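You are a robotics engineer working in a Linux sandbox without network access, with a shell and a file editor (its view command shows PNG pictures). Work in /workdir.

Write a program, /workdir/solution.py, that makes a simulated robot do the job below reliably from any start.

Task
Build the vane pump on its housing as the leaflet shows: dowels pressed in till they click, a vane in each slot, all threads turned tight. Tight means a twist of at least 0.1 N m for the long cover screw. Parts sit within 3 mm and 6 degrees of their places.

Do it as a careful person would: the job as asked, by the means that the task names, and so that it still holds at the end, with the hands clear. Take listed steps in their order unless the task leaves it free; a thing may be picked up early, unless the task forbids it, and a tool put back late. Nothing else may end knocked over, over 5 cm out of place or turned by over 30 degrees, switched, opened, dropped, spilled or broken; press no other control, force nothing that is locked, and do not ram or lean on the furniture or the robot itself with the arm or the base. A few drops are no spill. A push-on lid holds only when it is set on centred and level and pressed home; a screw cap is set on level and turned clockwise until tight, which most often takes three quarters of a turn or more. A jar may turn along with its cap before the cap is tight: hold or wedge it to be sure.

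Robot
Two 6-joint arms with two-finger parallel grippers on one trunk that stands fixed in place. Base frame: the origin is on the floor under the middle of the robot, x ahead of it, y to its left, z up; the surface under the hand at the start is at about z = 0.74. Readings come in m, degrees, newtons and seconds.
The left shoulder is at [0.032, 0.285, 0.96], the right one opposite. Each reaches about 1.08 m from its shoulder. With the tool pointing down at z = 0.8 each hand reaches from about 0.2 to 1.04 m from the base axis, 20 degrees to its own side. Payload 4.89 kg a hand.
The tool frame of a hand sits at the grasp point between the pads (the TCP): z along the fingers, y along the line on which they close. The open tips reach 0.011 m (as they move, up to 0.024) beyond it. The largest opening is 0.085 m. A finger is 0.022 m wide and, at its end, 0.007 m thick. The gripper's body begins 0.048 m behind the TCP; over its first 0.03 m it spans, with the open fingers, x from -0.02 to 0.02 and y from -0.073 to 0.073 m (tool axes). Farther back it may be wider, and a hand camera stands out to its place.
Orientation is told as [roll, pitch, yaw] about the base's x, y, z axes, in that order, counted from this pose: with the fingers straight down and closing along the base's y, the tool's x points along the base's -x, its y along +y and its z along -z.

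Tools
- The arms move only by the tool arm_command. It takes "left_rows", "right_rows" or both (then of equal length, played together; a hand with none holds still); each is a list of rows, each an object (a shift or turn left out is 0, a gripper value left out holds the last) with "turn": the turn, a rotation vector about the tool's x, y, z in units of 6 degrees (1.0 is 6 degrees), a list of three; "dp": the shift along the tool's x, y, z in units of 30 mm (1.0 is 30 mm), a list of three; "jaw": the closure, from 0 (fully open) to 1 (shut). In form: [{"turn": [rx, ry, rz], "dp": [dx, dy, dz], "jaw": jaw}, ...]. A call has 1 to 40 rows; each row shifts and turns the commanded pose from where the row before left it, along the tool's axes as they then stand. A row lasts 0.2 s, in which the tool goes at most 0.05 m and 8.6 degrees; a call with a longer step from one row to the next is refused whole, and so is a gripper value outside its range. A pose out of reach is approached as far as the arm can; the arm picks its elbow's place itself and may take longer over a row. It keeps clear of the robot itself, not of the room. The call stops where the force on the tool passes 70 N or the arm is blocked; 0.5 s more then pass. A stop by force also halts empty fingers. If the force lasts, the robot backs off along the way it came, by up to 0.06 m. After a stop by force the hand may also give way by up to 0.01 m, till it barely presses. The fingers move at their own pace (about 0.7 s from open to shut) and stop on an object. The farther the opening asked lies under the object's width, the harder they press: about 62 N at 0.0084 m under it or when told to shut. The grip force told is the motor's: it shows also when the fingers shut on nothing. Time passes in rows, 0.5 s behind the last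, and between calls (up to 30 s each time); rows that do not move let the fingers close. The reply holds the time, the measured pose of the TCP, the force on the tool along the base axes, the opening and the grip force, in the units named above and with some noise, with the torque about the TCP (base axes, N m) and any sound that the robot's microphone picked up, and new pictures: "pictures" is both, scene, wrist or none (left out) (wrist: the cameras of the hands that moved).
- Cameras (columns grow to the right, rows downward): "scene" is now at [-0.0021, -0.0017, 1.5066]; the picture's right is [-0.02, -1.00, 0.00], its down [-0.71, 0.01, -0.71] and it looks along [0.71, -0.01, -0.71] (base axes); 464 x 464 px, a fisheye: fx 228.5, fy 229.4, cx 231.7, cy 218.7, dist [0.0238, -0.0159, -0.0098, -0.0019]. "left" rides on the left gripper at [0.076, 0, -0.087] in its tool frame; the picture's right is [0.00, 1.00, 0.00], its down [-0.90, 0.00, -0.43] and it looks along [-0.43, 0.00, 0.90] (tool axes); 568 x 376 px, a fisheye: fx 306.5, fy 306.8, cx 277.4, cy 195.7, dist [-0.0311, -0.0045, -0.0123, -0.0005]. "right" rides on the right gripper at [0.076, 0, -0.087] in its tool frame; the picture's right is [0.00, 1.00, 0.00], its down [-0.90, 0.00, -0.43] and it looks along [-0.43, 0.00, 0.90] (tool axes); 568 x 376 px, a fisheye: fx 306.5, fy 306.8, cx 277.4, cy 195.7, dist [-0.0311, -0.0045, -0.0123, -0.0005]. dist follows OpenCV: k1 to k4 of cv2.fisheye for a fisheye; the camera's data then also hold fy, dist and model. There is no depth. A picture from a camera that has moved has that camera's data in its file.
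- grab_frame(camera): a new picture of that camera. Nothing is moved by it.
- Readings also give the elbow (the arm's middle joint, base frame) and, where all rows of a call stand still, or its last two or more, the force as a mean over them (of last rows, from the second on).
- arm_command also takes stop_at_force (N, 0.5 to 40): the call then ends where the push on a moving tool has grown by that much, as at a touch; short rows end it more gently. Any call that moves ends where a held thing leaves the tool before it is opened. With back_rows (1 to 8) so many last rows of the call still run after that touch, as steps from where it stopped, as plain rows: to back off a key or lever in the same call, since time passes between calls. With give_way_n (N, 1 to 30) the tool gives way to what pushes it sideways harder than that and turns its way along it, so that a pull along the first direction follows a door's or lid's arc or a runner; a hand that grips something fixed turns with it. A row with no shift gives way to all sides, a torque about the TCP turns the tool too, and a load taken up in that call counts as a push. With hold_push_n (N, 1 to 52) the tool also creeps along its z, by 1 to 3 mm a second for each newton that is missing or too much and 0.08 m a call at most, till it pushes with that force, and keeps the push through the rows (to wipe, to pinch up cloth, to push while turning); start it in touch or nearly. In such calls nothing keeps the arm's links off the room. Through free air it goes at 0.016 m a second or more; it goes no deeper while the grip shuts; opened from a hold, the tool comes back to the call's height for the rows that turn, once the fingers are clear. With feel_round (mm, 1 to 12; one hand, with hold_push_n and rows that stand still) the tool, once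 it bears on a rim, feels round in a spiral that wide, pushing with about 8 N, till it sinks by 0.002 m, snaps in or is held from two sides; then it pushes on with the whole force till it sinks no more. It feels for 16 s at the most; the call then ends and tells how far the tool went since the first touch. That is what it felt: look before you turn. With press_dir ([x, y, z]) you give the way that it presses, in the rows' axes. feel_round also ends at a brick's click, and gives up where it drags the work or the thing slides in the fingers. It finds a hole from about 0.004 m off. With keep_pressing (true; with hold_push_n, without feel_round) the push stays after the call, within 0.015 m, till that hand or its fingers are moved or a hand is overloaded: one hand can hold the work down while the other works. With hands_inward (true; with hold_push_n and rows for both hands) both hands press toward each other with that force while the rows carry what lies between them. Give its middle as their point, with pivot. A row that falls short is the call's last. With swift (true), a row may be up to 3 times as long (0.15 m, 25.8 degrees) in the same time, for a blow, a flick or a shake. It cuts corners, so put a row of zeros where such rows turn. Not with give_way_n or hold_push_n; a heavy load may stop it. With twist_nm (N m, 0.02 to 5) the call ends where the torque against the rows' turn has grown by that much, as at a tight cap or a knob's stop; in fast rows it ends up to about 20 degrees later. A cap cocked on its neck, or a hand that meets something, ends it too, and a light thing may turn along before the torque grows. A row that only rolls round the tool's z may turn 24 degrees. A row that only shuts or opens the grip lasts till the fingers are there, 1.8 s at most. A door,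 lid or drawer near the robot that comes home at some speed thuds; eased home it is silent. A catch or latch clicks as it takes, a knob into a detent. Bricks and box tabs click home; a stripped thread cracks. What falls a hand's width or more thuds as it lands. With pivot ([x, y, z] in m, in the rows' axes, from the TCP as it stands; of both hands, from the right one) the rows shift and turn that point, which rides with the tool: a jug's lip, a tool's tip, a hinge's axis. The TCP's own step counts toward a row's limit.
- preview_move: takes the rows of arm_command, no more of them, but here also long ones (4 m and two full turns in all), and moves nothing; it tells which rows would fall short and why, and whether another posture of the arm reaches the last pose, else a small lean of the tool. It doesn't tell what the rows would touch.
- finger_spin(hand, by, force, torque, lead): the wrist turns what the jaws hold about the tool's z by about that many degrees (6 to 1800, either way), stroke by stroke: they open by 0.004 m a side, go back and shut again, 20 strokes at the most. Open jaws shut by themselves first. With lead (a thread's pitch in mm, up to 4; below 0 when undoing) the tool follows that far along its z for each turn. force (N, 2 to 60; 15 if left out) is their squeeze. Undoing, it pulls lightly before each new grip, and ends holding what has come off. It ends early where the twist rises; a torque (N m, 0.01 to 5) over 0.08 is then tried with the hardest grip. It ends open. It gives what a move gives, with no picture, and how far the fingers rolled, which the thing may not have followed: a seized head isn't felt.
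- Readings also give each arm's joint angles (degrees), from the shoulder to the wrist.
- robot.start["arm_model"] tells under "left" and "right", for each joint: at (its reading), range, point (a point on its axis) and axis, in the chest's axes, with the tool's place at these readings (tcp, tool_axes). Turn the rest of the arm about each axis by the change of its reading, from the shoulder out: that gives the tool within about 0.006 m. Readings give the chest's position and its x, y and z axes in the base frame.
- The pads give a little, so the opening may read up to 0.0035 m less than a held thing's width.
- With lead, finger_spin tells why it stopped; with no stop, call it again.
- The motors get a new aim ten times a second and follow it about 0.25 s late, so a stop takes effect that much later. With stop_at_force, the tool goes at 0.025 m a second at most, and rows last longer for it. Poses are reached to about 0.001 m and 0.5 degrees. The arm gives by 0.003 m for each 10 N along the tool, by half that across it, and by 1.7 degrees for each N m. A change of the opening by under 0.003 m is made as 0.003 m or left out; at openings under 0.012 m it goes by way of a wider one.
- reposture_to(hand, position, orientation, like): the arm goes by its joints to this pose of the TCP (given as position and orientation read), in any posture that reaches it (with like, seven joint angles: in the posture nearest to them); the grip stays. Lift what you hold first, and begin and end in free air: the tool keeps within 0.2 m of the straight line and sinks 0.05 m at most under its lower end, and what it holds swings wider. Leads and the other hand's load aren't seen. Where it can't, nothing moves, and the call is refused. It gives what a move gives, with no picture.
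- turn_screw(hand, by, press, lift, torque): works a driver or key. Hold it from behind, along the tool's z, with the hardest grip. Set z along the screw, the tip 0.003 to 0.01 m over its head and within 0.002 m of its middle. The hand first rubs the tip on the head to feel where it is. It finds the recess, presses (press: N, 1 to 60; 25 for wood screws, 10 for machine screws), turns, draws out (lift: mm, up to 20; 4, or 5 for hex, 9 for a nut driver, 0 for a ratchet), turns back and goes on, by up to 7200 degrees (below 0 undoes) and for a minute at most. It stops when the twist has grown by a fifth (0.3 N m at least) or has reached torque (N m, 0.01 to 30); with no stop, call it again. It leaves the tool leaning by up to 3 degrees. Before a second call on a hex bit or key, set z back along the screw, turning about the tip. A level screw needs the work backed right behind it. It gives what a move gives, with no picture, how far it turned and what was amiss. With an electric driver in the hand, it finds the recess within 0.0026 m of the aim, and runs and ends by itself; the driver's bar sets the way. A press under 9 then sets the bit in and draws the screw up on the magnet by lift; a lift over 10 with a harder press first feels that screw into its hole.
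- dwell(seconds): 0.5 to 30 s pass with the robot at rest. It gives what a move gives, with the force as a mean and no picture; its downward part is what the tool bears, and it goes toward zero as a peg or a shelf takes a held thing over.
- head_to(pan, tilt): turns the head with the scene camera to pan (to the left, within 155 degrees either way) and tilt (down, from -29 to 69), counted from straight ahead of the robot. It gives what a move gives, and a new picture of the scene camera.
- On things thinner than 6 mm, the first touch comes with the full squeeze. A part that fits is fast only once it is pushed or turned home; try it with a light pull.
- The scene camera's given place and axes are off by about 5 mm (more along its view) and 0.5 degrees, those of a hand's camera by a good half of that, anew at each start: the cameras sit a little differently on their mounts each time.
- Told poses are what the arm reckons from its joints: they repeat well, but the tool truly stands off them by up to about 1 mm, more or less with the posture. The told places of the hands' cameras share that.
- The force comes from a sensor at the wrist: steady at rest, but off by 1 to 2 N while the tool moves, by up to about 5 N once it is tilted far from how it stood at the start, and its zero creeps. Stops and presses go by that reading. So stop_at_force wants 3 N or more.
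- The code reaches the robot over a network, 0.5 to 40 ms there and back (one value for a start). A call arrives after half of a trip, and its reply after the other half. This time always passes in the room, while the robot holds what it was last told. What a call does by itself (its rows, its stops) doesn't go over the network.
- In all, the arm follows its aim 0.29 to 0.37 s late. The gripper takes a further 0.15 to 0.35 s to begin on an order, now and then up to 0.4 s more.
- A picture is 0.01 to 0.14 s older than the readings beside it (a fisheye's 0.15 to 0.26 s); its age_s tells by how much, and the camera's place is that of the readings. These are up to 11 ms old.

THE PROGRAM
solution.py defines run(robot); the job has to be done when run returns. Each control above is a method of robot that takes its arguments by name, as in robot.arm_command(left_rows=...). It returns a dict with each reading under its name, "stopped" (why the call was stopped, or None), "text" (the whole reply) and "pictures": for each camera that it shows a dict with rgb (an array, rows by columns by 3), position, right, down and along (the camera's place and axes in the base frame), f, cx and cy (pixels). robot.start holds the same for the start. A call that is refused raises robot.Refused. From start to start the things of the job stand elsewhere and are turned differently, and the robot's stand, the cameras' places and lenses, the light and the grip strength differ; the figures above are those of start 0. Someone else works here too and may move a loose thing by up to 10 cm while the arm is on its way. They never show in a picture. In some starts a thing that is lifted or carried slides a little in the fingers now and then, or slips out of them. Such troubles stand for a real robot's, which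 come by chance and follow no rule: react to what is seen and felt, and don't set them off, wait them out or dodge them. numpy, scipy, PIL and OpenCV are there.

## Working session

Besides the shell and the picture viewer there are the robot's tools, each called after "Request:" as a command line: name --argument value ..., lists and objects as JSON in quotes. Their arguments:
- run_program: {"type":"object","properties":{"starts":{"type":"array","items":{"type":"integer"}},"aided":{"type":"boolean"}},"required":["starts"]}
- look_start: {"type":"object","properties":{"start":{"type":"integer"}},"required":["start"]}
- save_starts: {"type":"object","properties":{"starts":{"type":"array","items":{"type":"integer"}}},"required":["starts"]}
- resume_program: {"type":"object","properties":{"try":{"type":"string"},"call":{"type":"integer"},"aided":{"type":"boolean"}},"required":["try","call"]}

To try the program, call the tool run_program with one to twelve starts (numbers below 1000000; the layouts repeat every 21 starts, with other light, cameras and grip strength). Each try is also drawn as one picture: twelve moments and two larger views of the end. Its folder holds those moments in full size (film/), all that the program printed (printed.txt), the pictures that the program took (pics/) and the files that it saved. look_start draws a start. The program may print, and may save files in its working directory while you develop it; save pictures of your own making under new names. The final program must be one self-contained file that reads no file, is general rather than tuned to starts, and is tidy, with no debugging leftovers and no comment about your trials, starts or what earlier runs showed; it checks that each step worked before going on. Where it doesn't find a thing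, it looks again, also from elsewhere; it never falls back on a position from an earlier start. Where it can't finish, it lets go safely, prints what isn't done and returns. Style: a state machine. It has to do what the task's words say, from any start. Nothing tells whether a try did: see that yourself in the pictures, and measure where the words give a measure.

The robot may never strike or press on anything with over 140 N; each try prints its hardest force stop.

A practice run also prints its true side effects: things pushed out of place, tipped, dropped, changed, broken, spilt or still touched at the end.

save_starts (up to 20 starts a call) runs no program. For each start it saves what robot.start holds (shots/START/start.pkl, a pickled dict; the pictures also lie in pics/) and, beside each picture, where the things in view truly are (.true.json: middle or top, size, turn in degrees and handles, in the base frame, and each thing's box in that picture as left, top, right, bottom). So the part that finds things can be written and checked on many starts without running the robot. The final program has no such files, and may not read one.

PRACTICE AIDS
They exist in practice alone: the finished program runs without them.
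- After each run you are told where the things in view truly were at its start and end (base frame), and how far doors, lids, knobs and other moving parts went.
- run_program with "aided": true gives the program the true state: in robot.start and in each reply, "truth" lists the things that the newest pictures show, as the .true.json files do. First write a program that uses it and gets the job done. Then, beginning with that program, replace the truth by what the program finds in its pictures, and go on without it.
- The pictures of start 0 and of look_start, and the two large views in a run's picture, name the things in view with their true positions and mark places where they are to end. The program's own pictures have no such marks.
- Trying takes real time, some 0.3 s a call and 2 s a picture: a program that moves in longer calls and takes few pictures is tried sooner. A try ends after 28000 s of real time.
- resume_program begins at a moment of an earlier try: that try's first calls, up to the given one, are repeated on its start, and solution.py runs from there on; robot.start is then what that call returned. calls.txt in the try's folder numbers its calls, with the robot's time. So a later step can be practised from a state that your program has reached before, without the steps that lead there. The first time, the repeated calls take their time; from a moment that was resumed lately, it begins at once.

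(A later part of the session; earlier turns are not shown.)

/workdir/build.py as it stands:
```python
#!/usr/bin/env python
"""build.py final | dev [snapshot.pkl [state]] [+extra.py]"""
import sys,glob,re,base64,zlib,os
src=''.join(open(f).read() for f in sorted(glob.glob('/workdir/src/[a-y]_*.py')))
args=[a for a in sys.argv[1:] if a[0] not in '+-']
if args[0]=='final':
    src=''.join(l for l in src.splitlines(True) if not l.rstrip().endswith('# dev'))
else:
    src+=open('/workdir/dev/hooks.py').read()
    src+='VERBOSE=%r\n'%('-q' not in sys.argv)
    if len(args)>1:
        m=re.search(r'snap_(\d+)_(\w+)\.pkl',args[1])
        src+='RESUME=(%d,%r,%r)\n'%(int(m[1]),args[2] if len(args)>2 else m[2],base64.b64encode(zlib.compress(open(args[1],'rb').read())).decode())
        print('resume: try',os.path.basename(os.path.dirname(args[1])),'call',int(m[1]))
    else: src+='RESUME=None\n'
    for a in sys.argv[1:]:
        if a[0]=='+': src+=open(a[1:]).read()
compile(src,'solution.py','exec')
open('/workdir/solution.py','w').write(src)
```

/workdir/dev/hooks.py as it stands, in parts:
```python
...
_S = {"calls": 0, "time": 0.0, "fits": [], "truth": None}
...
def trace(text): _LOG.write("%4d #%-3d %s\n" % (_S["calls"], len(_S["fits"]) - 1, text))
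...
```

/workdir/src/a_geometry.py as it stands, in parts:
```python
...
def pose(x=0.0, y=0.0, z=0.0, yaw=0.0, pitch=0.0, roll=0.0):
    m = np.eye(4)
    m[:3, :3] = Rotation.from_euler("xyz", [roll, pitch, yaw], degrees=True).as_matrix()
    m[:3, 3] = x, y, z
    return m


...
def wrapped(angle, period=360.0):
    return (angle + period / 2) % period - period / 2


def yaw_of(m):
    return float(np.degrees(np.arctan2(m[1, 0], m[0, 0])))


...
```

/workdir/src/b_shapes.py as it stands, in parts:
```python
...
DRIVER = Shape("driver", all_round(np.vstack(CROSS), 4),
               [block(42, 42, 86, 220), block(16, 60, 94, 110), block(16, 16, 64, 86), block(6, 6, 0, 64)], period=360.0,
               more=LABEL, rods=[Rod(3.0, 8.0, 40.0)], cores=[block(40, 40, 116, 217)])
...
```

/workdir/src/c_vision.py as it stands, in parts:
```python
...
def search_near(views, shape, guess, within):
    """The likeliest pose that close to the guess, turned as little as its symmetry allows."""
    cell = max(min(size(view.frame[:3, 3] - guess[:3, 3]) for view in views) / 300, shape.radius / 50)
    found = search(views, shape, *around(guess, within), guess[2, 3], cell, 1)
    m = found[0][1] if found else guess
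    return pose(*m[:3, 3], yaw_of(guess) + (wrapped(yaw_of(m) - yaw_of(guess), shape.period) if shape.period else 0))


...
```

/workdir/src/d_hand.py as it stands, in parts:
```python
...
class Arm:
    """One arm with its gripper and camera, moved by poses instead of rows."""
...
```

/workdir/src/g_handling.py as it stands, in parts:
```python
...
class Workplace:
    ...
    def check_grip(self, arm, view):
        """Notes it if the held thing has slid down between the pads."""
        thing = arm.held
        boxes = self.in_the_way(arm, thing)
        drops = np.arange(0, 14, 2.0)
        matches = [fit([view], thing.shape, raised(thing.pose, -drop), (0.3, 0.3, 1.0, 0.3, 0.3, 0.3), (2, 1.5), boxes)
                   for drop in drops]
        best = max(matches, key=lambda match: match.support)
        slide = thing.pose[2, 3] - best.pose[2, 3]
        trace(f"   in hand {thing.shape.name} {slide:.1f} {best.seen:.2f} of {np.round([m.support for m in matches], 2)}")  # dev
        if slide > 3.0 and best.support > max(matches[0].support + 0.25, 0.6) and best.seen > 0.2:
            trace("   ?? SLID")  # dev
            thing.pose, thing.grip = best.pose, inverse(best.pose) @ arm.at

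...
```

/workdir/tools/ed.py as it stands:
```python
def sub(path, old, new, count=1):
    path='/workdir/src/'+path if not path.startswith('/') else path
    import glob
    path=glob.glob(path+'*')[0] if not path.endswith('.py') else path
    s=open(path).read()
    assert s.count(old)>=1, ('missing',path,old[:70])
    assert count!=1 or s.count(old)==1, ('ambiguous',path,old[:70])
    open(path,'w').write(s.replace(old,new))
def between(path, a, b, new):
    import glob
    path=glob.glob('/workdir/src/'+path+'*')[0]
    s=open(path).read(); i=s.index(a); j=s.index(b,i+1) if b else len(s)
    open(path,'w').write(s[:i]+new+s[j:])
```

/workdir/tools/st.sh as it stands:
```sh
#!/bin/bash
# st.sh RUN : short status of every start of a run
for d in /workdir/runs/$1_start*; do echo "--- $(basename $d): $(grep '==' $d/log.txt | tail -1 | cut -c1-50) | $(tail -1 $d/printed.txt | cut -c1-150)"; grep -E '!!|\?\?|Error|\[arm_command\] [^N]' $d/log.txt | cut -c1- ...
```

Request:
run_program --starts '[22,26,30,33,37,40]'

```text
start 22: the program ran to its end; ended at 918 s after 488 calls; force stops 0; side effects: none; picture: runs/043_start22/film.png
truly, at the start (base frame, m): vane pump housing middle [0.714, 0.054, 0.757], turned 23.0 degrees; lip seal middle [0.947, 0.214, 0.744], turned -56.0 degrees; bronze port plate middle [0.783, 0.338, 0.744], turned 126.0 degrees; cam ring middle [0.931, 0.05, 0.75], turned -85.0 degrees; slotted rotor middle [0.822, 0.218, 0.765], turned 171.0 degrees; carbon vane middle [0.84, -0.13, 0.754], turned 0.0 degrees; carbon vane middle [0.84, -0.17, 0.754], turned 0.0 degrees; carbon vane middle [0.84, -0.21, 0.754], turned 0.0 degrees; carbon vane middle [0.88, -0.13, 0.754], turned 0.0 degrees; carbon vane middle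 [0.88, -0.17, 0.754], turned 0.0 degrees; carbon vane middle [0.88, -0.21, 0.754], turned 0.0 degrees; vane pump cover middle [0.747, -0.272, 0.752], turned -33.0 degrees; stepped dowel middle [0.87, 0.308, 0.776], turned -90.0 degrees; stepped dowel middle [0.87, 0.274, 0.776], turned -90.0 degrees; long cover screw middle [0.87, -0.28, 0.768], turned -90.0 degrees; long cover screw middle [0.87, -0.32, 0.768], turned -90.0 degrees
truly, at the end (base frame, m): vane pump housing middle [0.701, -0.049, 0.757], turned 89.0 degrees; bronze port plate middle [0.701, -0.049, 0.778], turned 88.0 degrees; cam ring middle [0.701, -0.05, 0.792], turned -91.0 degrees; slotted rotor middle [0.701, -0.049, 0.788], turned 149.0 degrees; carbon vane middle [0.689, -0.056, 0.792], turned 29.0 degrees; carbon vane middle [0.701, -0.035, 0.792], turned -91.0 degrees; carbon vane middle [0.713, -0.057, 0.792], turned 149.0 degrees; vane pump cover middle [0.701, -0.049, 0.814], turned 89.0 degrees; stepped dowel middle [0.684, -0.083, 0.787], turned -137.0 degrees; stepped dowel middle [0.717, -0.016, 0.787], turned -104.0 degrees; long cover screw middle [0.697, -0.012, 0.792], turned -99.0 degrees; long cover screw middle [0.704, -0.086, 0.792], turned -85.0 degrees; electric cross screwdriver middle [0.853, -0.423, 0.899], turned 0.0 degrees; way bar (green end pushed in: it drives in; red: o middle [0.851, -0.427, 0.848], slid to 0.005 (shut -0.005, open 0.005)
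truly, parts that move: way bar (green end pushed in: it drives in; red: o slides from -5 (shut) to 5 (open) mm: 5 at the start, 5 to 5 on the way, 5 at the end; electric cross screwdriver shaft turns from 0 (shut) to 360 (open) degrees: 0 at the start, -4425.9 to 0 on the way, -4425.9 at the end
The pump is built.

start 26: the program ran to its end; ended at 1114 s after 583 calls; force stops 0; side effects: none; picture: runs/043_start26/film.png
truly, at the start (base frame, m): vane pump housing middle [0.985, 0.011, 0.757], turned -97.0 degrees; lip seal middle [1.085, 0.277, 0.744], turned -157.0 degrees; bronze port plate middle [0.805, 0.267, 0.744], turned -17.0 degrees; cam ring middle [0.852, 0.024, 0.75], turned -77.0 degrees; slotted rotor middle [0.755, 0.006, 0.765], turned 175.0 degrees; carbon vane middle [0.89, -0.18, 0.754], turned 0.0 degrees; carbon vane middle [0.89, -0.22, 0.754], turned 0.0 degrees; carbon vane middle [0.89, -0.26, 0.754], turned 0.0 degrees; carbon vane middle [0.93, -0.18, 0.754], turned 0.0 degrees; carbon vane middle [0.93, -0.22, 0.754], turned 0.0 degrees; carbon vane middle [0.93, -0.26, 0.754], turned 0.0 degrees; vane pump cover middle [0.772, -0.16, 0.752], turned 87.0 degrees; stepped dowel middle [0.92, 0.258, 0.776], turned -90.0 degrees; stepped dowel middle [0.92, 0.224, 0.776], turned -90.0 degrees; long cover screw middle [0.92, -0.33, 0.768], turned -90.0 degrees; long cover screw middle [0.92, -0.37, 0.768], turned -90.0 degrees
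truly, at the end (base frame, m): vane pump housing middle [0.719, -0.022, 0.757], turned -91.0 degrees; bronze port plate middle [0.72, -0.022, 0.778], turned -91.0 degrees; cam ring middle [0.72, -0.022, 0.792], turned -91.0 degrees; slotted rotor middle [0.72, -0.021, 0.788], turned 149.0 degrees; carbon vane middle [0.707, -0.029, 0.792], turned 29.0 degrees; carbon vane middle [0.707, -0.014, 0.792], turned -31.0 degrees; carbon vane middle [0.72, -0.007, 0.792], turned -91.0 degrees; carbon vane middle [0.732, -0.029, 0.792], turned 149.0 degrees; carbon vane middle [0.734, -0.014, 0.792], turned 29.0 degrees; vane pump cover middle [0.72, -0.021, 0.814], turned 89.0 degrees; stepped dowel middle [0.736, 0.012, 0.787], turned -105.0 degrees; long cover screw middle [0.716, 0.015, 0.792], turned -79.0 degrees; electric cross screwdriver middle [0.902, -0.472, 0.899], turned 1.0 degrees; way bar (green end pushed in: it drives in; red: o middle [0.901, -0.476, 0.848], slid to 0.005 (shut -0.005, open 0.005)
truly, parts that move: way bar (green end pushed in: it drives in; red: o slides from -5 (shut) to 5 (open) mm: 5 at the start, 5 to 5 on the way, 5 at the end; electric cross screwdriver shaft turns from 0 (shut) to 360 (open) degrees: 0 at the start, -4426.6 to 0 on the way, -4426.6 at the end
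set_cover: the cover does not go in
The pump is built.

start 30: the program ran to its end; ended at 835 s after 445 calls; force stops 0; side effects: none; picture: runs/043_start30/film.png
truly, at the start (base frame, m): vane pump housing middle [0.779, -0.058, 0.757], turned -59.0 degrees; lip seal middle [0.773, 0.107, 0.744], turned -157.0 degrees; bronze port plate middle [0.917, 0.007, 0.744], turned 50.0 degrees; cam ring middle [0.834, 0.401, 0.75], turned -144.0 degrees; slotted rotor middle [1.014, 0.345, 0.765], turned -19.0 degrees; carbon vane middle [0.89, -0.18, 0.754], turned 0.0 degrees; carbon vane middle [0.89, -0.22, 0.754], turned 0.0 degrees; carbon vane middle [0.89, -0.26, 0.754], turned 0.0 degrees; carbon vane middle [0.93, -0.18, 0.754], turned 0.0 degrees; carbon vane middle [0.93, -0.22, 0.754], turned 0.0 degrees; carbon vane middle [0.93, -0.26, 0.754], turned 0.0 degrees; vane pump cover middle [0.779, -0.268, 0.752], turned 101.0 degrees; stepped dowel middle [0.92, 0.258, 0.776], turned -90.0 degrees; stepped dowel middle [0.92, 0.224, 0.776], turned -90.0 degrees; long cover screw middle [0.92, -0.33, 0.768], turned -90.0 degrees; long cover screw middle [0.92, -0.37, 0.768], turned -90.0 degrees
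truly, at the end (base frame, m): vane pump housing middle [0.74, -0.05, 0.757], turned -90.0 degrees; bronze port plate middle [0.74, -0.051, 0.778], turned 90.0 degrees; cam ring middle [0.741, -0.05, 0.792], turned 90.0 degrees; slotted rotor middle [0.741, -0.05, 0.788], turned -30.0 degrees; carbon vane middle [0.728, -0.057, 0.792], turned 30.0 degrees; carbon vane middle [0.727, -0.043, 0.792], turned -30.0 degrees; carbon vane middle [0.741, -0.065, 0.792], turned 90.0 degrees; carbon vane middle [0.741, -0.036, 0.792], turned -89.0 degrees; carbon vane middle [0.753, -0.058, 0.792], turned 150.0 degrees; carbon vane middle [0.754, -0.043, 0.792], turned 30.0 degrees; vane pump cover middle [0.74, -0.05, 0.814], turned -90.0 degrees; stepped dowel middle [0.724, -0.084, 0.788], turned -105.0 degrees; stepped dowel middle [0.756, -0.016, 0.787], turned -105.0 degrees; long cover screw middle [0.736, -0.013, 0.792], turned -83.0 degrees; long cover screw middle [0.744, -0.087, 0.792], turned -81.0 degrees; electric cross screwdriver middle [0.902, -0.472, 0.899], turned 1.0 degrees
truly, parts that move: electric cross screwdriver shaft turns from 0 (shut) to 360 (open) degrees: 0 at the start, 0 to 0 on the way, 0 at the end; way bar (green end pushed in: it drives in; red: o slides from -5 (shut) to 5 (open) mm: 5 at the start, 5 to 5 on the way, 5 at the end
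The pump is built.

start 33: the program ran to its end; ended at 1162 s after 584 calls; force stops 0; side effects: none; picture: runs/043_start33/film.png
truly, at the start (base frame, m): vane pump housing middle [0.771, 0.02, 0.757], turned -24.0 degrees; lip seal middle [0.998, -0.031, 0.744], turned 114.0 degrees; bronze port plate middle [0.757, 0.256, 0.744], turned 121.0 degrees; cam ring middle [0.929, 0.123, 0.75], turned -101.0 degrees; slotted rotor middle [1.007, 0.026, 0.765], turned 88.0 degrees; vane pump cover middle [0.761, -0.145, 0.752], turned 46.0 degrees; stepped dowel middle [0.92, 0.358, 0.776], turned -90.0 degrees; stepped dowel middle [0.92, 0.324, 0.776], turned -90.0 degrees; long cover screw middle [0.92, -0.23, 0.768], turned -90.0 degrees; long cover screw middle [0.92, -0.27, 0.768], turned -90.0 degrees; electric cross screwdriver middle [0.9, -0.371, 0.899], turned 0.0 degrees; way bar (green end pushed in: it drives in; red: o middle [0.9, -0.376, 0.848], slid to 0.005 (shut -0.005, open 0.005); electric cross screwdriver shaft middle [0.9, -0.37, 0.795], turned to 0.0 degrees (shut 0.0, open 360.0)
truly, at the end (base frame, m): vane pump housing middle [0.71, -0.039, 0.757], turned -89.0 degrees; bronze port plate middle [0.71, -0.039, 0.778], turned 91.0 degrees; cam ring middle [0.71, -0.039, 0.792], turned 91.0 degrees; slotted rotor middle [0.71, -0.039, 0.788], turned 91.0 degrees; carbon vane middle [0.698, -0.032, 0.792], turned -29.0 degrees; carbon vane middle [0.71, -0.054, 0.792], turned 91.0 degrees; carbon vane middle [0.722, -0.046, 0.792], turned 151.0 degrees; carbon vane middle [0.724, -0.03, 0.792], turned -148.0 degrees; carbon vane middle [0.709, -0.025, 0.792], turned -89.0 degrees; vane pump cover middle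 [0.71, -0.039, 0.814], turned 91.0 degrees; stepped dowel middle [0.694, -0.073, 0.787], turned -138.0 degrees; stepped dowel middle [0.725, -0.005, 0.787], turned -120.0 degrees; long cover screw middle [0.705, -0.002, 0.792], turned -100.0 degrees; long cover screw middle [0.714, -0.076, 0.792], turned -112.0 degrees; electric cross screwdriver middle [0.902, -0.37, 0.899], turned 0.0 degrees; way bar (green end pushed in: it drives in; red: o middle [0.901, -0.375, 0.848], slid to 0.005 (shut -0.005, open 0.005)
truly, parts that move: way bar (green end pushed in: it drives in; red: o slides from -5 (shut) to 5 (open) mm: 5 at the start, 5 to 5 on the way, 5 at the end; electric cross screwdriver shaft turns from 0 (shut) to 360 (open) degrees: 0 at the start, 0 to 0 on the way, 0 at the end
set_plate: the port plate does not go in
set_ring: the cam ring has left the fingers
The pump is built.

start 37: the program ran to its end; ended at 896 s after 469 calls; force stops 0; side effects: none; picture: runs/043_start37/film.png
truly, at the start (base frame, m): vane pump housing middle [0.754, 0.236, 0.757], turned -174.0 degrees; bronze port plate middle [0.756, -0.101, 0.744], turned -178.0 degrees; cam ring middle [0.903, 0.059, 0.75], turned 90.0 degrees; slotted rotor middle [1.016, 0.205, 0.765], turned -18.0 degrees; carbon vane middle [0.84, -0.18, 0.754], turned 0.0 degrees; carbon vane middle [0.84, -0.22, 0.754], turned 0.0 degrees; carbon vane middle [0.84, -0.26, 0.754], turned 0.0 degrees; carbon vane middle [0.88, -0.22, 0.754], turned 0.0 degrees; carbon vane middle [0.88, -0.26, 0.754], turned 0.0 degrees; vane pump cover middle [0.763, -0.324, 0.752], turned -152.0 degrees; stepped dowel middle [0.87, 0.258, 0.776], turned -90.0 degrees; stepped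 dowel middle [0.87, 0.224, 0.776], turned -90.0 degrees; long cover screw middle [0.87, -0.33, 0.768], turned -90.0 degrees; long cover screw middle [0.87, -0.37, 0.768], turned -90.0 degrees; electric cross screwdriver middle [0.85, -0.471, 0.899], turned 0.0 degrees; way bar (green end pushed in: it drives in; red: o middle [0.85, -0.475, 0.848], slid to 0.005 (shut -0.005, open 0.005)
truly, at the end (base frame, m): vane pump housing middle [0.69, 0.04, 0.757], turned 89.0 degrees; bronze port plate middle [0.69, 0.041, 0.778], turned -90.0 degrees; cam ring middle [0.69, 0.04, 0.792], turned 89.0 degrees; slotted rotor middle [0.69, 0.041, 0.788], turned -29.0 degrees; carbon vane middle [0.678, 0.033, 0.792], turned 29.0 degrees; carbon vane middle [0.678, 0.048, 0.792], turned -30.0 degrees; carbon vane middle [0.69, 0.026, 0.792], turned 90.0 degrees; carbon vane middle [0.703, 0.034, 0.792], turned 150.0 degrees; carbon vane middle [0.704, 0.049, 0.792], turned 31.0 degrees; vane pump cover middle [0.69, 0.041, 0.814], turned -91.0 degrees; stepped dowel middle [0.706, 0.074, 0.787], turned -90.0 degrees; stepped dowel middle [0.674, 0.007, 0.787], turned -105.0 degrees; long cover screw middle [0.693, 0.003, 0.792], turned -82.0 degrees; long cover screw middle [0.686, 0.077, 0.792], turned -65.0 degrees; electric cross screwdriver middle [0.851, -0.469, 0.899], turned 1.0 degrees; way bar (green end pushed in: it drives in; red: o middle [0.851, -0.474, 0.848], slid to 0.005 (shut -0.005, open 0.005)
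truly, parts that move: way bar (green end pushed in: it drives in; red: o slides from -5 (shut) to 5 (open) mm: 5 at the start, 5 to 5 on the way, 5 at the end; electric cross screwdriver shaft turns from 0 (shut) to 360 (open) degrees: 0 at the start, -4511.6 to 0 on the way, -4511.6 at the end
set_vane: the vane has left the fingers
The pump is built.

start 40: the program ran to its end; ended at 856 s after 450 calls; force stops 0; side effects: none; picture: runs/043_start40/film.png
truly, at the start (base frame, m): vane pump housing middle [0.72, -0.4, 0.757], turned 32.0 degrees; lip seal middle [0.873, 0.021, 0.744], turned 100.0 degrees; bronze port plate middle [0.733, 0.085, 0.744], turned 9.0 degrees; cam ring middle [0.925, -0.091, 0.75], turned -162.0 degrees; slotted rotor middle [0.721, 0.27, 0.765], turned 4.0 degrees; carbon vane middle [0.84, -0.23, 0.754], turned 0.0 degrees; carbon vane middle [0.84, -0.27, 0.754], turned 0.0 degrees; carbon vane middle [0.84, -0.31, 0.754], turned 0.0 degrees; carbon vane middle [0.88, -0.23, 0.754], turned 0.0 degrees; carbon vane middle [0.88, -0.27, 0.754], turned 0.0 degrees; carbon vane middle [0.88, -0.31, 0.754], turned 0.0 degrees; vane pump cover middle [0.752, -0.045, 0.752], turned -18.0 degrees; stepped dowel middle [0.87, 0.208, 0.776], turned -90.0 degrees; stepped dowel middle [0.87, 0.174, 0.776], turned -90.0 degrees; long cover screw middle [0.87, -0.38, 0.768], turned -90.0 degrees; long cover screw middle [0.87, -0.42, 0.768], turned -90.0 degrees
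truly, at the end (base frame, m): vane pump housing middle [0.663, -0.131, 0.757], turned 90.0 degrees; bronze port plate middle [0.663, -0.131, 0.778], turned 89.0 degrees; cam ring middle [0.663, -0.131, 0.792], turned -91.0 degrees; vane pump cover middle [0.663, -0.13, 0.814], turned -90.0 degrees; stepped dowel middle [0.647, -0.165, 0.787], turned -120.0 degrees; stepped dowel middle [0.679, -0.097, 0.787], turned -105.0 degrees; long cover screw middle [0.659, -0.094, 0.792], turned -78.0 degrees; long cover screw middle [0.667, -0.168, 0.792], turned -96.0 degrees; electric cross screwdriver middle [0.849, -0.519, 0.899], turned 1.0 degrees; way bar (green end pushed in: it drives in; red: o middle [0.849, -0.524, 0.849], slid to 0.005 (shut -0.005, open 0.005)
truly, parts that move: way bar (green end pushed in: it drives in; red: o slides from -5 (shut) to 5 (open) mm: 5 at the start, 5 to 5 on the way, 5 at the end; electric cross screwdriver shaft turns from 0 (shut) to 360 (open) degrees: 0 at the start, -4528.5 to 0 on the way, -4528.5 at the end
The pump is built.
```

```bash
cd /workdir; for s in 22 30 33; do echo "-- $s"; grep -E "turn_screw" -A3 runs/043_start$s/log.txt | grep -v "in hand" | cut -c1-330; done; echo; grep -B34 "cover does not go in" runs/043_start26/log.txt | grep -v "settle" | cut -c1-150; echo;  grep -B34 "plate does not go in" runs/043_start33/log.txt | grep -v "settle" | cut -c1-150
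```

```text
-- 22
 470 #338       [turn_screw] the twist has grown heard: click | turned: 0.0
 471 #345    over [ 0.52 -1.51 -2.58  0.01 -0.8   0.84] F [-0.1  0.4 -5.7] open 41.9
 472 #345 == tighten  t=859 cpu=40
--
 478 #360       [turn_screw] the twist has grown heard: click | turned: 0.0
 479 #367    over [ 0.18 -1.26 -2.69 -0.09 -0.5   1.16] F [ 0.1  1.  -5.4] open 41.9
 480 #367 == finish  t=896 cpu=40
-- 30
 424 #331       [turn_screw] the twist has grown heard: click | turned: 0.0
 425 #338    over [ 1.83 -0.49 -1.4  -0.1  -0.3   1.41] F [-0.3  0.2 -3.2] open 41.9
 426 #338 == tighten  t=774 cpu=39
--
 432 #353       [turn_screw] the twist has grown heard: click | turned: 0.0
 433 #360    over [ 1.51 -1.49 -2.39 -0.39 -0.6   1.25] F [ 0.1  0.1 -6. ] open 41.9
 434 #360 == finish  t=807 cpu=40
-- 33
 566 #423       [turn_screw] the twist has grown heard: click | turned: 0.0
 567 #430    over [-0.02 -1.1  -2.5  -0.2  -0.    1.01] F [-0.6  1.2 -4.4] open 42.0
 568 #430 == tighten  t=1105 cpu=66
--
 574 #445       [turn_screw] the twist has grown heard: click | turned: 0.0
 575 #452    over [-0.06 -0.6  -2.4   0.1   0.    1.08] F [-0.5  1.1 -4.1] open 42.0
 576 #452 == finish  t=1139 cpu=67

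 395 #270    locate cover (771.7 -159.8 739.9 y86.7 l0.0) moved [-0.07  0.17  0.1 ] sup 0.96 seen 1.00
 397 #270    gripped cover opening 58.1 57.3 N off [-0.27 -0.    0.17 -0.   -0.1   0.  ] F [-1.2 -0.1  2.4]
 400 #271    pump [ 0.05 -0.22  0.09] sup 0.88 seen 0.86
 400 #278    in hand cover 1.1 0.90 of [0.91 0.91 0.42 0.17 0.27 0.25 0.23]
 402 #285    in hand cover 1.1 0.90 of [0.96 0.93 0.37 0.16 0.18 0.24 0.25]
 405 #285    over [-0.09  0.01  1.3   0.2   0.    0.08] F [ 0.3 -0.5 -1.6] open 58.1
 405 #285    over [-0.09  0.01  1.3   0.2   0.    0.08] F [ 0.3 -0.5 -1.6] open 58.1
 407 #285    over [-0.08  0.56  1.7   0.6  -0.3  -0.31] F [ 0.6 -0.5 -1.9] open 58.1
 414 #285    over [0.37 0.18 1.4  0.1  0.1  0.18] F [ 0.9  0.3 -2.3] open 58.1
 414 #285    over [0.37 0.18 1.4  0.1  0.1  0.18] F [ 0.9  0.3 -2.3] open 58.1
 416 #285    over [ 0.1  -0.14  2.3  -1.   -0.5  -0.02] F [-2.2 -0.5 -2.8] open 58.1
 424 #285    over [-0.36  0.03  1.5   0.    0.2  -0.02] F [ 0.2 -0.5 -0.7] open 58.1
 424 #285    over [-0.36  0.03  1.5   0.    0.2  -0.02] F [ 0.2 -0.5 -0.7] open 58.1
 426 #285    over [-0.22  0.35  1.7  -0.2  -0.2   0.88] F [ 0.2  0.4 -2.5] open 58.1
 431 #285    over [ 0.05  0.03  1.5   0.   -0.1   0.08] F [ 0.7  0.1 -1.7] open 58.1
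 431 #285    over [ 0.05  0.03  1.5   0.   -0.1   0.08] F [ 0.7  0.1 -1.7] open 58.1
 433 #285    over [ 0.03 -0.28  3.43 -1.4   1.8  -0.1 ] F [-2.1 -0.5  0.7] open 58.1
 438 #285    over [-0.21 -0.03  1.2   0.1  -0.2   0.28] F [ 0.4 -0.6 -1.6] open 58.1
 438 #285    over [-0.21 -0.03  1.2   0.1  -0.2   0.28] F [ 0.4 -0.6 -1.6] open 58.1
 440 #285    over [-0.73  0.38  2.92  0.9   1.7  -0.33] F [ 0.1 -0.1 -1. ] open 58.1
 446 #285    over [-0.28 -0.03  1.4   0.1  -0.3   0.28] F [ 0.3  0.3 -2.4] open 58.1
 446 #285    over [-0.28 -0.03  1.4   0.1  -0.3   0.28] F [ 0.3  0.3 -2.4] open 58.1
 448 #285    over [-0.56  0.6   1.9   1.   -0.1   0.29] F [ 0.3 -0.8 -2.2] open 58.1
 452 #285    over [ 0.65  0.16  1.4   0.3  -0.1  -0.12] F [-0.2 -1.4 -2. ] open 58.1
 452 #285    over [ 0.65  0.16  1.4   0.3  -0.1  -0.12] F [-0.2 -1.4 -2. ] open 58.1
 454 #285    over [ 0.33 -0.11  2.2  -1.2  -0.6   0.17] F [-0.2 -0.2 -2.4] open 58.1
 456 #285 !! set_cover: the cover does not go in

 200 #111    over [-0.19  0.15  2.9  -0.    0.    0.05] F [-0.5 -0.6 -1.6] open 58.0
 201 #118    in hand port plate 2.2 0.84 of [0.87 0.98 0.98 0.09 0.23 0.2  0.  ]
 201 #118    over [-0.19  0.15  2.9  -0.    0.    0.05] F [-0.5 -0.6 -1.6] open 58.0
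 203 #118    over [ 0.01  0.74  4.02  1.   -1.3   0.07] F [ 1.2 -3.6  0. ] open 58.0
 207 #118    over [ 0.51  0.71  2.4  -0.1   0.   -0.05] F [ 0.1 -1.4 -2.4] open 58.0
 208 #125    in hand port plate 2.1 0.83 of [0.95 0.98 0.97 0.09 0.2  0.19 0.  ]
 208 #125    over [ 0.51  0.71  2.4  -0.1   0.   -0.05] F [ 0.1 -1.4 -2.4] open 58.0
 210 #125    over [ 0.36  0.61  2.6  -0.1   0.4   0.55] F [ 0.1 -0.3  0.6] open 58.0
 217 #125    over [-0.33  0.61  2.4  -0.1   0.1  -0.25] F [ 0.2 -0.2 -2. ] open 58.0
 218 #132    in hand port plate 2.0 0.83 of [0.91 0.97 0.96 0.09 0.23 0.2  0.  ]
 218 #132    over [-0.33  0.61  2.4  -0.1   0.1  -0.25] F [ 0.2 -0.2 -2. ] open 58.0
 220 #132    over [-0.08  0.6   4.02  2.2  -0.8  -0.23] F [ 0.7 -0.2  1.1] open 58.0
 227 #132    over [ 0.27  0.25  2.4   0.    0.1  -0.15] F [-0.8 -0.9 -1.5] open 58.0
 228 #139    in hand port plate 2.0 0.84 of [0.9  0.98 0.96 0.1  0.15 0.17 0.  ]
 228 #139    over [ 0.27  0.25  2.4   0.    0.1  -0.15] F [-0.8 -0.9 -1.5] open 58.0
 230 #139    over [ 0.2   0.41  2.8  -0.1   0.8   0.45] F [ 0.3 -1.4 -1.8] open 58.0
 238 #139    over [ 0.11  0.61  2.2  -0.1   0.    0.05] F [ 0.  -0.5 -1.7] open 58.0
 239 #146    in hand port plate 1.9 0.83 of [0.95 0.98 0.96 0.07 0.23 0.19 0.  ]
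 239 #146    over [ 0.11  0.61  2.2  -0.1   0.    0.05] F [ 0.  -0.5 -1.7] open 58.0
 241 #146    over [ 0.33  0.84  2.7  -0.8  -0.3   0.05] F [-0.1 -0.3 -0.4] open 58.0
 246 #146    over [-0.09 -0.11  2.3   0.1   0.    0.05] F [ 0.1 -0.5 -1.4] open 58.0
 247 #153    in hand port plate 2.2 0.84 of [0.95 0.97 0.98 0.08 0.25 0.18 0.  ]
 247 #153    over [-0.09 -0.11  2.3   0.1   0.    0.05] F [ 0.1 -0.5 -1.4] open 58.0
 249 #153    over [-0.21  0.37  3.3  -1.    1.1   0.06] F [ 0.  -0.9  0.2] open 58.0
 253 #153    over [ 0.23  0.21  2.1  -0.1   0.2   0.05] F [-0.1 -0.5 -1.2] open 58.0
 254 #160    in hand port plate 1.8 0.84 of [0.97 0.98 0.95 0.11 0.2  0.17 0.  ]
 254 #160    over [ 0.23  0.21  2.1  -0.1   0.2   0.05] F [-0.1 -0.5 -1.2] open 58.0
 256 #160    over [ 0.3   0.5   3.01  0.9  -0.5   0.06] F [ 0.5 -0.7 -1.2] open 58.0
 258 #160 !! set_plate: the port plate does not go in
```

```bash
cd /workdir; ls runs/043_start30/film | head -20; grep -h "turn_screw" runs/043_start30/calls.txt runs/043_start22/calls.txt | cut -c1-300; for k in "lip seal" "port plate" "cam ring" "cover" "rotor" "dowel" "screw" "vane" "driver"; do echo -n "$k: "; grep -h "in hand $k " runs/04[03]_start*/log.txt | sed -E "s/.*in hand $k //" | awk '$2>0.5{printf "%s ", $1}' | cut -c1-200; echo; done
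```

```text
00_0s.png
01_28s.png
02_82s.png
03_105s.png
04_144s.png
05_207s.png
06_256s.png
07_359s.png
08_446s.png
09_552s.png
10_772s.png
11_835s.png
424 772.0 s turn_screw
432 805.3 s turn_screw
470 857.3 s turn_screw
478 893.9 s turn_screw
lip seal: -0.2 0.2 0.1 0.1 0.0 0.0 -0.4 -0.3 0.0 1.1 0.1 0.1 0.2 1.3 -0.1 -0.0 0.4 1.2 -0.1 -0.0 1.0 

port plate: 1.3 1.2 0.1 0.1 -0.2 -0.2 0.5 0.7 -0.4 -0.4 -0.1 2.3 2.2 2.1 2.0 2.0 1.9 2.2 1.8 -0.2 -0.1 -0.0 0.2 1.2 0.7 0.7 

cam ring: 0.6 0.5 -0.5 -0.5 -0.6 -0.6 -0.1 0.1 0.1 0.1 -0.5 -0.3 -0.5 -0.4 0.3 0.3 

cover: -0.4 -0.4 1.1 1.1 0.6 0.8 -0.7 -0.8 1.4 6.5 3.8 -0.0 0.3 0.3 

rotor: -0.1 

dowel: 0.1 0.2 

screw: 0.1 0.2 0.1 0.1 2.4 2.3 2.5 2.6 0.7 4.1 2.3 12.0 1.9 1.9 4.3 4.4 4.4 2.3 11.9 -0.1 8.1 2.4 2.1 4.0 2.4 3.7 12.0 

vane: 10.6 

driver: 0.1 1.6 1.6 1.8 1.8 1.7 1.4 0.1 -0.1 -0.0 -0.1 -0.0 0.0 -0.2 -0.5 -0.4 -0.5 -0.4 -0.3 -0.4 -0.6 0.0 0.0 0.0 0.1 0.1 0.0 3.6 -0.5 -0.5 -0.4 -0.4 -0.4 -0.5 -0.5 -0.1 -0.1 -0.1 -0.0 0.0 -0.0 -0.0 
```

View /workdir/runs/043_start30/film.png

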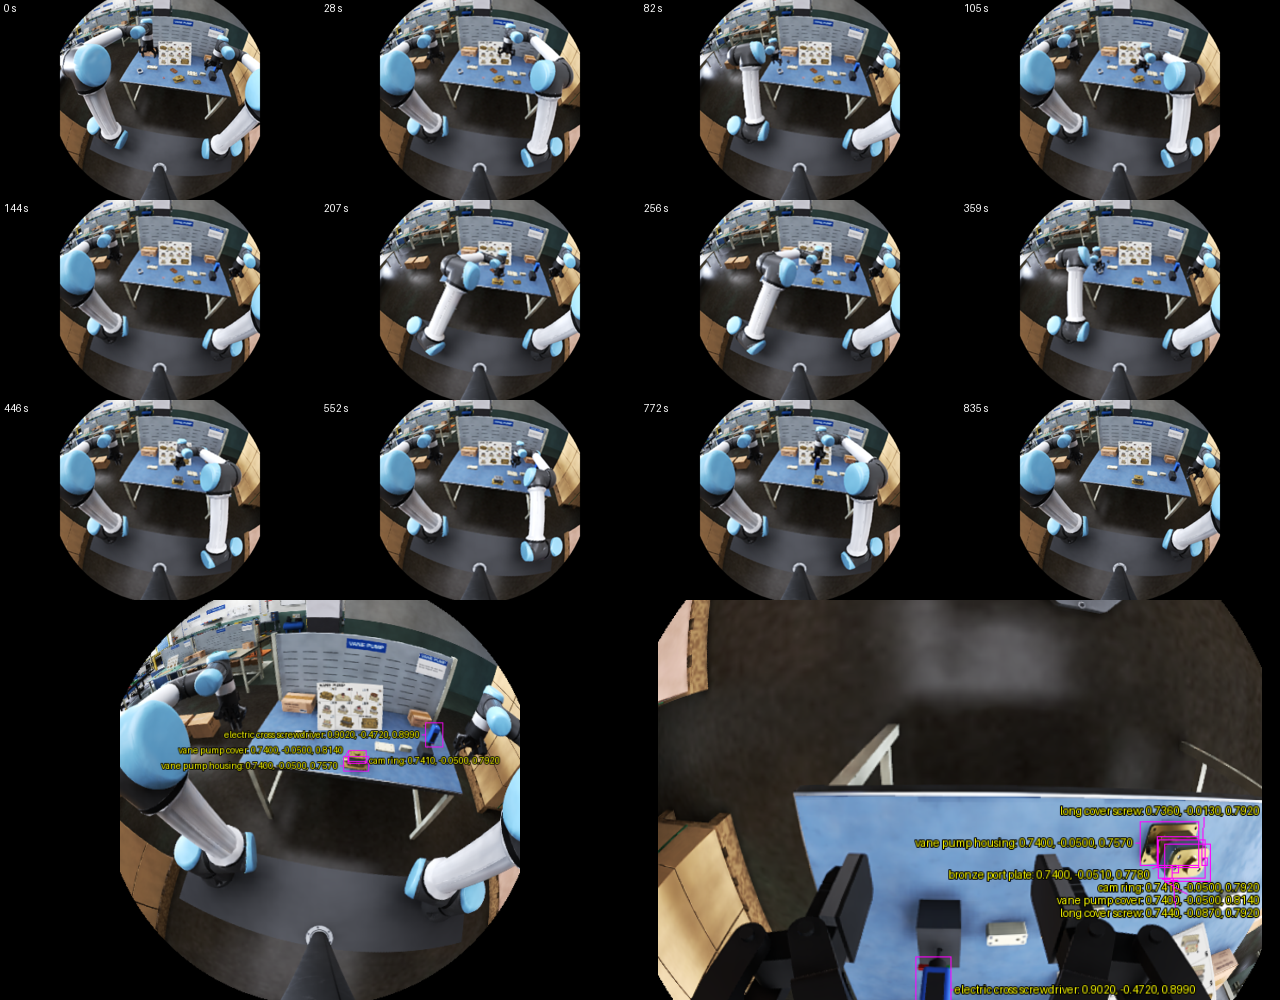

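```bash
cd /workdir; grep -h "in hand " runs/04[03]_start*/log.txt | sed -E "s/.*in hand //; s/[][]/ /g; s/(lip|port|cam) //" | awk '{m=0; for(i=5;i<=NF;i++) if($i>m)m=$i; if(m>0.85 && $3>0.6 && ($2>0.9||$2<-0.9)) printf "%s %s s%s/%s; ", $1,$2,m,$3}' | cut -c1-900; echo
cat > /tmp/e.py <<'E'
import sys; sys.path.insert(0,'/workdir/tools')
from ed import *
sub('g_','''        if slide > 3.0 and best.support > max(matches[0].support + 0.25, 0.6) and best.seen > 0.2:
            trace("   ?? SLID")  # dev
''','''        slight = 0.8 < slide <= 3.0 and best.support > 0.85 and best.seen > 0.6
        if slight or slide > 3.0 and best.support > max(matches[0].support + 0.25, 0.6) and best.seen > 0.2:
            trace(f"   ?? SLID {thing.shape.name} {slide:.1f}")  # dev
''')
E
python /tmp/e.py
cat > dev/x11.py <<'E'
_tn = Arm.take_note
def _t2(self, reply):
    if "turned" in reply["text"]:
        trace("TEXT " + reply["text"].replace("\n", " | ")[:900]); self.robot.grab_frame(camera=self.hand); self.robot.grab_frame(camera="scene")
        trace(str([t for t in _S["truth"] if "shaft" in t["name"] or "long" in t["name"]]))
    return _tn(self, reply)
Arm.take_note = _t2
E
ls runs/043_start30/snap*tighten*; ./build.py dev $(ls runs/043_start30/snap*tighten* | head -1) +dev/x11.py
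```

```text
plate 1.3 s0.98/0.90; plate 1.2 s0.96/0.90; seal 1.1 s1./0.96; cover 1.1 s0.91/0.90; cover 1.1 s0.96/0.90; screw 2.6 s0.88/0.77; seal 1.3 s1./0.92; screw 2.3 s0.87/0.79; screw 12.0 s0.88/0.72; plate 2.3 s0.95/0.90; plate 2.2 s0.98/0.84; plate 2.1 s0.98/0.83; plate 2.0 s0.97/0.83; plate 2.0 s0.98/0.84; plate 1.9 s0.98/0.83; plate 2.2 s0.98/0.84; plate 1.8 s0.98/0.84; cover 1.4 s0.94/0.90; cover 6.5 s0.91/0.90; driver 3.6 s0.97/1.00; seal 1.2 s1./1.00; cover 3.8 s0.87/0.90; screw 8.1 s0.88/0.77; screw 2.1 s0.88/0.77; seal 1.0 s0.98/1.00; plate 1.2 s0.97/0.91; screw 12.0 s0.86/0.72; 

runs/043_start30/snap_0410_tighten.pkl
runs/043_start30/snap_0426_tighten.pkl
resume: try 043_start30 call 410
```

Request:
resume_program --try "043_start30" --call 410 --aided true

```text
start 30: the program ran to its end; ended at 1004 s after 121 calls; force stops 0; side effects: none; picture: runs/044_start30/film.png
truly, at the start (base frame, m): vane pump housing middle [0.779, -0.058, 0.757], turned -59.0 degrees; lip seal middle [0.773, 0.107, 0.744], turned -157.0 degrees; bronze port plate middle [0.917, 0.007, 0.744], turned 50.0 degrees; cam ring middle [0.834, 0.401, 0.75], turned -144.0 degrees; slotted rotor middle [1.014, 0.345, 0.765], turned -19.0 degrees; carbon vane middle [0.89, -0.18, 0.754], turned 0.0 degrees; carbon vane middle [0.89, -0.22, 0.754], turned 0.0 degrees; carbon vane middle [0.89, -0.26, 0.754], turned 0.0 degrees; carbon vane middle [0.93, -0.18, 0.754], turned 0.0 degrees; carbon vane middle [0.93, -0.22, 0.754], turned 0.0 degrees; carbon vane middle [0.93, -0.26, 0.754], turned 0.0 degrees; vane pump cover middle [0.779, -0.268, 0.752], turned 101.0 degrees; stepped dowel middle [0.92, 0.258, 0.776], turned -90.0 degrees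; stepped dowel middle [0.92, 0.224, 0.776], turned -90.0 degrees; long cover screw middle [0.92, -0.33, 0.768], turned -90.0 degrees; long cover screw middle [0.92, -0.37, 0.768], turned -90.0 degrees
truly, at the end (base frame, m): vane pump housing middle [0.74, -0.05, 0.757], turned -90.0 degrees; bronze port plate middle [0.74, -0.05, 0.778], turned 90.0 degrees; cam ring middle [0.741, -0.05, 0.792], turned 90.0 degrees; vane pump cover middle [0.74, -0.05, 0.814], turned -90.0 degrees; long cover screw middle [0.736, -0.013, 0.792], turned -81.0 degrees; long cover screw middle [0.744, -0.087, 0.792], turned -82.0 degrees; electric cross screwdriver middle [0.899, -0.472, 0.899], turned 0.0 degrees; way bar (green end pushed in: it drives in; red: o middle [0.9, -0.476, 0.848], slid to 0.005 (shut -0.005, open 0.005)
truly, parts that move: way bar (green end pushed in: it drives in; red: o slides from -5 (shut) to 5 (open) mm: 5 at the start, 5 to 5 on the way, 5 at the end; electric cross screwdriver shaft turns from 0 (shut) to 360 (open) degrees: 0 at the start, -4515 to 0 on the way, -4515 at the end
tighten: the driver is not where it was
tighten: the driver is not where it was
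find_stray: the driver is not found
The pump is built.
```

```bash
cd /workdir; grep -v -E "^ +[0-9]+ #[-0-9]+ +(housing|port plate|cam ring|rotor|cover|lip seal|pump|dowel rack|vane rack|screw rack)[: ]" runs/044_start30/log.txt | cut -c1-420 | head -60; echo; sed -n '/== tighten/,$p' runs/043_start30/log.txt | head -8 | cut -c1-200
```

```text
 410 #-1  == tighten  t=0 cpu=1
 410 #-1     plan right take (898.9 -468.9 948.6 y0.0 l0.0) put (735.8 -13.4 1030.6 y15.0 l0.0)
 412 #0      locate driver (900.0 -471.5 746.0 y-90.0 l0.0) moved [  1.09  -2.61 -89.97] sup 1.00 seen 0.29
 414 #1      locate driver (900.0 -471.8 746.0 y-88.8 l0.0) moved [0.32 0.03 1.15] sup 0.41 seen 0.71
 414 #1   !! tighten: the driver is not where it was
 414 #1   == recover  t=730 cpu=1
 414 #1   == survey  t=730 cpu=1
 441 #1   == take_stock  t=766 cpu=1
 441 #5      driver votes 6.7 at 910 -472 [0.37]
 441 #5      driver's stand (898.8 -469.7 740.0 y0.0 l0.0)
 441 #5   == tighten  t=766 cpu=17
 441 #5      plan right take (900.0 -471.5 948.6 y-90.0 l0.0) put (734.9 -13.4 1030.6 y15.2 l0.0)
 443 #6      locate driver (902.1 -464.3 746.0 y-162.4 l0.0) moved [ -7.21   2.08 -72.43] sup 0.59 seen 0.71
 445 #7      locate driver (900.8 -464.6 746.0 y-166.7 l0.0) moved [ 1.28 -0.07 -4.27] sup 0.29 seen 0.71
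 445 #7   !! tighten: the driver is not where it was
 445 #7   == recover  t=788 cpu=17
 445 #7   == find_stray  t=788 cpu=17
 457 #37  !! find_stray: the driver is not found
 457 #37  == recover  t=815 cpu=22
 457 #37  == find_stray  t=815 cpu=22
 484 #41     driver votes 3.6 at 910 -476 [0.39]
 484 #41     driver's stand (898.8 -469.2 740.0 y0.0 l0.0)
 490 #85  == tighten  t=888 cpu=51
 490 #85     plan right take (899.5 -468.9 948.6 y2.0 l0.0) put (735.3 -13.2 1030.6 y15.0 l0.0)
 492 #86     locate driver (900.3 -471.5 746.0 y-1.5 l0.0) moved [ 0.76 -2.66 -3.56] sup 0.95 seen 0.71
 494 #87     locate driver (900.4 -471.5 746.0 y-0.8 l0.0) moved [ 0.11 -0.03  0.69] sup 0.90 seen 0.71
 495 #87     settle 0 miss 0.29 [-0.15  0.24  0.28 -0.1   0.2   0.27]
 497 #87     gripped driver opening 42.5 45.7 N off [-0.25  0.   -0.02 -0.    0.2   0.  ] F [-1.3 -0.2 -0.1]
 500 #95     in hand driver -0.3 1.00 of [0.85 0.85 0.64 0.65 0.65 0.62 0.57]
 502 #102    in hand driver -0.7 1.00 of [0.82 0.8  0.59 0.62 0.63 0.6  0.55]
 504 #102    settle 1 miss 0.59 [ 0.23  0.95 -0.06  0.3   0.1   0.02]
 505 #102       [turn_screw] the twist has grown heard: click | turned: 0.0
 505 #102 TEXT time: 937.0 | left_position: [0.5503, 0.4492, 1.079] | left_orientation: [0.0, 0.1, 0.1] | left_contact_force: [0.2, 0.3, -0.3] | left_wrist_torque: [-0.05, 0.04, -0.01] | left_opening: 0.0851 | left_gripper_force: 0.1 | left_joint angles: [-19.3, -1.9, 0.0, 101.2, 99.2, 90.0, -19.2] | left_elbow: [0.049, 0.4089, 1.3849] | right_position: [0.7358, -0.014, 1.015] | right_orientation: [-0.1, -0.5, 16.3] 
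 507 #102 [{'name': 'long cover screw', 'centre': [0.736, -0.013, 0.792], 'size': [0.011, 0.011, 0.049], 'yaw': -81.0, 'tilt': 0, 'foot_top_z': [0.767, 0.816]}, {'name': 'long cover screw', 'centre': [0.744, -0.087, 0.798], 'size': [0.011, 0.011, 0.049], 'yaw': -59.0, 'tilt': 0, 'foot_top_z': [0.773, 0.822]}, {'name': 'electric cross screwdriver shaft', 'centre': [0.736, -0.013, 0.863], 'moves': 'turns', 'axis': [0.0
 508 #109    in hand driver 1.5 1.00 of [0.8  0.81 0.65 0.61 0.61 0.57 0.56]
 508 #109    over [ 1.54 -1.24 -2.52 -0.09 -0.7   1.17] F [ 0.1  0.4 -6.7] open 41.9
 509 #109 == tighten  t=939 cpu=51
 511 #117    in hand driver 0.2 1.00 of [0.83 0.81 0.67 0.62 0.62 0.61 0.6 ]
 513 #124    in hand driver 0.2 1.00 of [0.85 0.82 0.65 0.65 0.62 0.61 0.61]
 514 #124    settle 0 miss 0.27 [ 0.27 -0.4  -0.16 -0.1   0.    0.1 ]
 515 #124       [turn_screw] the twist has grown heard: click | turned: 0.0
 515 #124 TEXT time: 973.5 | left_position: [0.5503, 0.4493, 1.079] | left_orientation: [0.0, 0.1, 0.1] | left_contact_force: [0.5, 0.0, -0.4] | left_wrist_torque: [-0.03, 0.06, -0.02] | left_opening: 0.0851 | left_gripper_force: 0.0 | left_joint angles: [-19.3, -1.9, 0.0, 101.2, 99.2, 90.0, -19.2] | left_elbow: [0.049, 0.4089, 1.3849] | right_position: [0.7454, -0.0869, 1.0148] | right_orientation: [-0.2, -0.1, 16.2
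 517 #124 [{'name': 'long cover screw', 'centre': [0.736, -0.013, 0.792], 'size': [0.011, 0.011, 0.049], 'yaw': -81.0, 'tilt': 0, 'foot_top_z': [0.767, 0.816]}, {'name': 'long cover screw', 'centre': [0.744, -0.087, 0.792], 'size': [0.011, 0.011, 0.049], 'yaw': -82.0, 'tilt': 0, 'foot_top_z': [0.767, 0.816]}, {'name': 'electric cross screwdriver shaft', 'centre': [0.745, -0.087, 0.863], 'moves': 'turns', 'axis': [0.0
 518 #131    in hand driver 0.4 1.00 of [0.85 0.83 0.65 0.63 0.63 0.61 0.6 ]
 518 #131    over [ 2.19 -0.95 -2.73 -0.2  -0.3   1.  ] F [-0.6  0.1 -5.6] open 41.9
 519 #131 == finish  t=975 cpu=52
 521 #138    in hand driver 1.6 1.00 of [0.81 0.83 0.69 0.6  0.63 0.62 0.62]
 521 #139    locate driver's stand (899.5 -469.7 740.0 y0.1 l0.0) moved [ 0.63 -0.84  0.1 ] sup 0.81 seen 0.44
 525 #139    settle 3 miss 0.38 [ 0.37  0.3  -0.06  0.1   0.    0.  ]
 527 #139    over [ 1.59 -0.24 -0.23  0.1  -0.5  -0.  ] F [ 2.3 -0.2  0.4] open 41.9
 527 #139    over [ 1.59 -0.24 -0.23  0.1  -0.5  -0.  ] F [ 2.3 -0.2  0.4] open 41.9
 531 #139 == done  t=1004 cpu=52

 410 #314 == tighten  t=723 cpu=38
 410 #314    plan right take (898.9 -468.9 948.6 y0.0 l0.0) put (735.8 -13.4 1030.6 y15.0 l0.0)
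 412 #315    locate driver (900.0 -471.5 746.0 y-1.1 l0.0) moved [ 1.09 -2.63 -1.14] sup 0.95 seen 0.71
 414 #316    locate driver (900.1 -471.1 746.1 y-1.3 l0.0) moved [ 0.1   0.39 -0.15] sup 0.90 seen 0.71
 415 #316    settle 0 miss 0.21 [-0.11 -0.09  0.41  0.1  -0.1  -0.29]
 417 #316    gripped driver opening 42.5 45.8 N off [-0.1   0.    0.61  0.    0.    0.  ] F [-0.4  0.8  0.3]
 420 #317    pump [-0.37 -0.08  0.35] sup 0.85 seen 0.84
 420 #324    in hand driver -0.5 1.00 of [0.85 0.76 0.64 0.55 0.57 0.54 0.53]
```

```bash
cd /workdir; cat > /tmp/e.py <<'E'
import sys; sys.path.insert(0,'/workdir/tools')
from ed import *
sub('c_','''    return pose(*m[:3, 3], yaw_of(guess) + (wrapped(yaw_of(m) - yaw_of(guess), shape.period) if shape.period else 0))
''','''    period = 90.0 if shape is DRIVER else shape.period  # the driver is searched for by the cross on its top
    return pose(*m[:3, 3], yaw_of(guess) + (wrapped(yaw_of(m) - yaw_of(guess), period) if period else 0))
''')
E
python /tmp/e.py; ./build.py dev; W=200 tools/st.sh 043; for s in 22 26 30 33 37 40; do sed -n '/== set_seal/,/== set_dowel/p' runs/043_start$s/log.txt | grep -E "over \[" | sed -E 's/.*(tips over|over) \[/\1 /; s/\].*//' | awk '{printf "%s ", ($1=="tips")?"t"$5:$4}'; echo; done
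```

```text
--- 043_start22:  488 #375 == done  t=918 cpu=40 | The pump is built.
 359 #255    ?? SLID
--- 043_start26:  583 #396 == done  t=1114 cpu=61 | The pump is built.
 456 #285 !! set_cover: the cover does not go in
--- 043_start30:  445 #368 == done  t=835 cpu=40 | The pump is built.
--- 043_start33:  584 #460 == done  t=1162 cpu=67 | The pump is built.
 258 #160 !! set_plate: the port plate does not go in
 315 #188       [arm_command] stopped in row 10 (left hand): the held thing left the tool; the commanded pose is now the measured one 
 315 #188 !! set_ring: the cam ring has left the fingers
 475 #347    ?? SLID
 496 #364    ?? SLID
 578 #459    ?? SLID
--- 043_start37:  469 #378 == done  t=896 cpu=47 | The pump is built.
 244 #142       [arm_command] stopped in row 5 (right hand): the held thing left the tool; the commanded pose is now the measured one 
 244 #142 !! set_vane: the vane has left the fingers
 362 #272    ?? SLID
 381 #282    ?? SLID
--- 043_start40:  450 #375 == done  t=856 cpu=40 | The pump is built.
8. 8. 6.3 0.1 6. -0.4 
-0.4 8.2 8.2 6.1 0.3 6.1 -0.5 
5.8 5.8 -0.3 5.7 -0.4 
-0.19 5.6 5.6 0.1 6.4 -0.3 
6.5 6.5 6.4 0.1 6. -0.5 
7.8 7.8 5.8 0. 6.1 -0.5 
```

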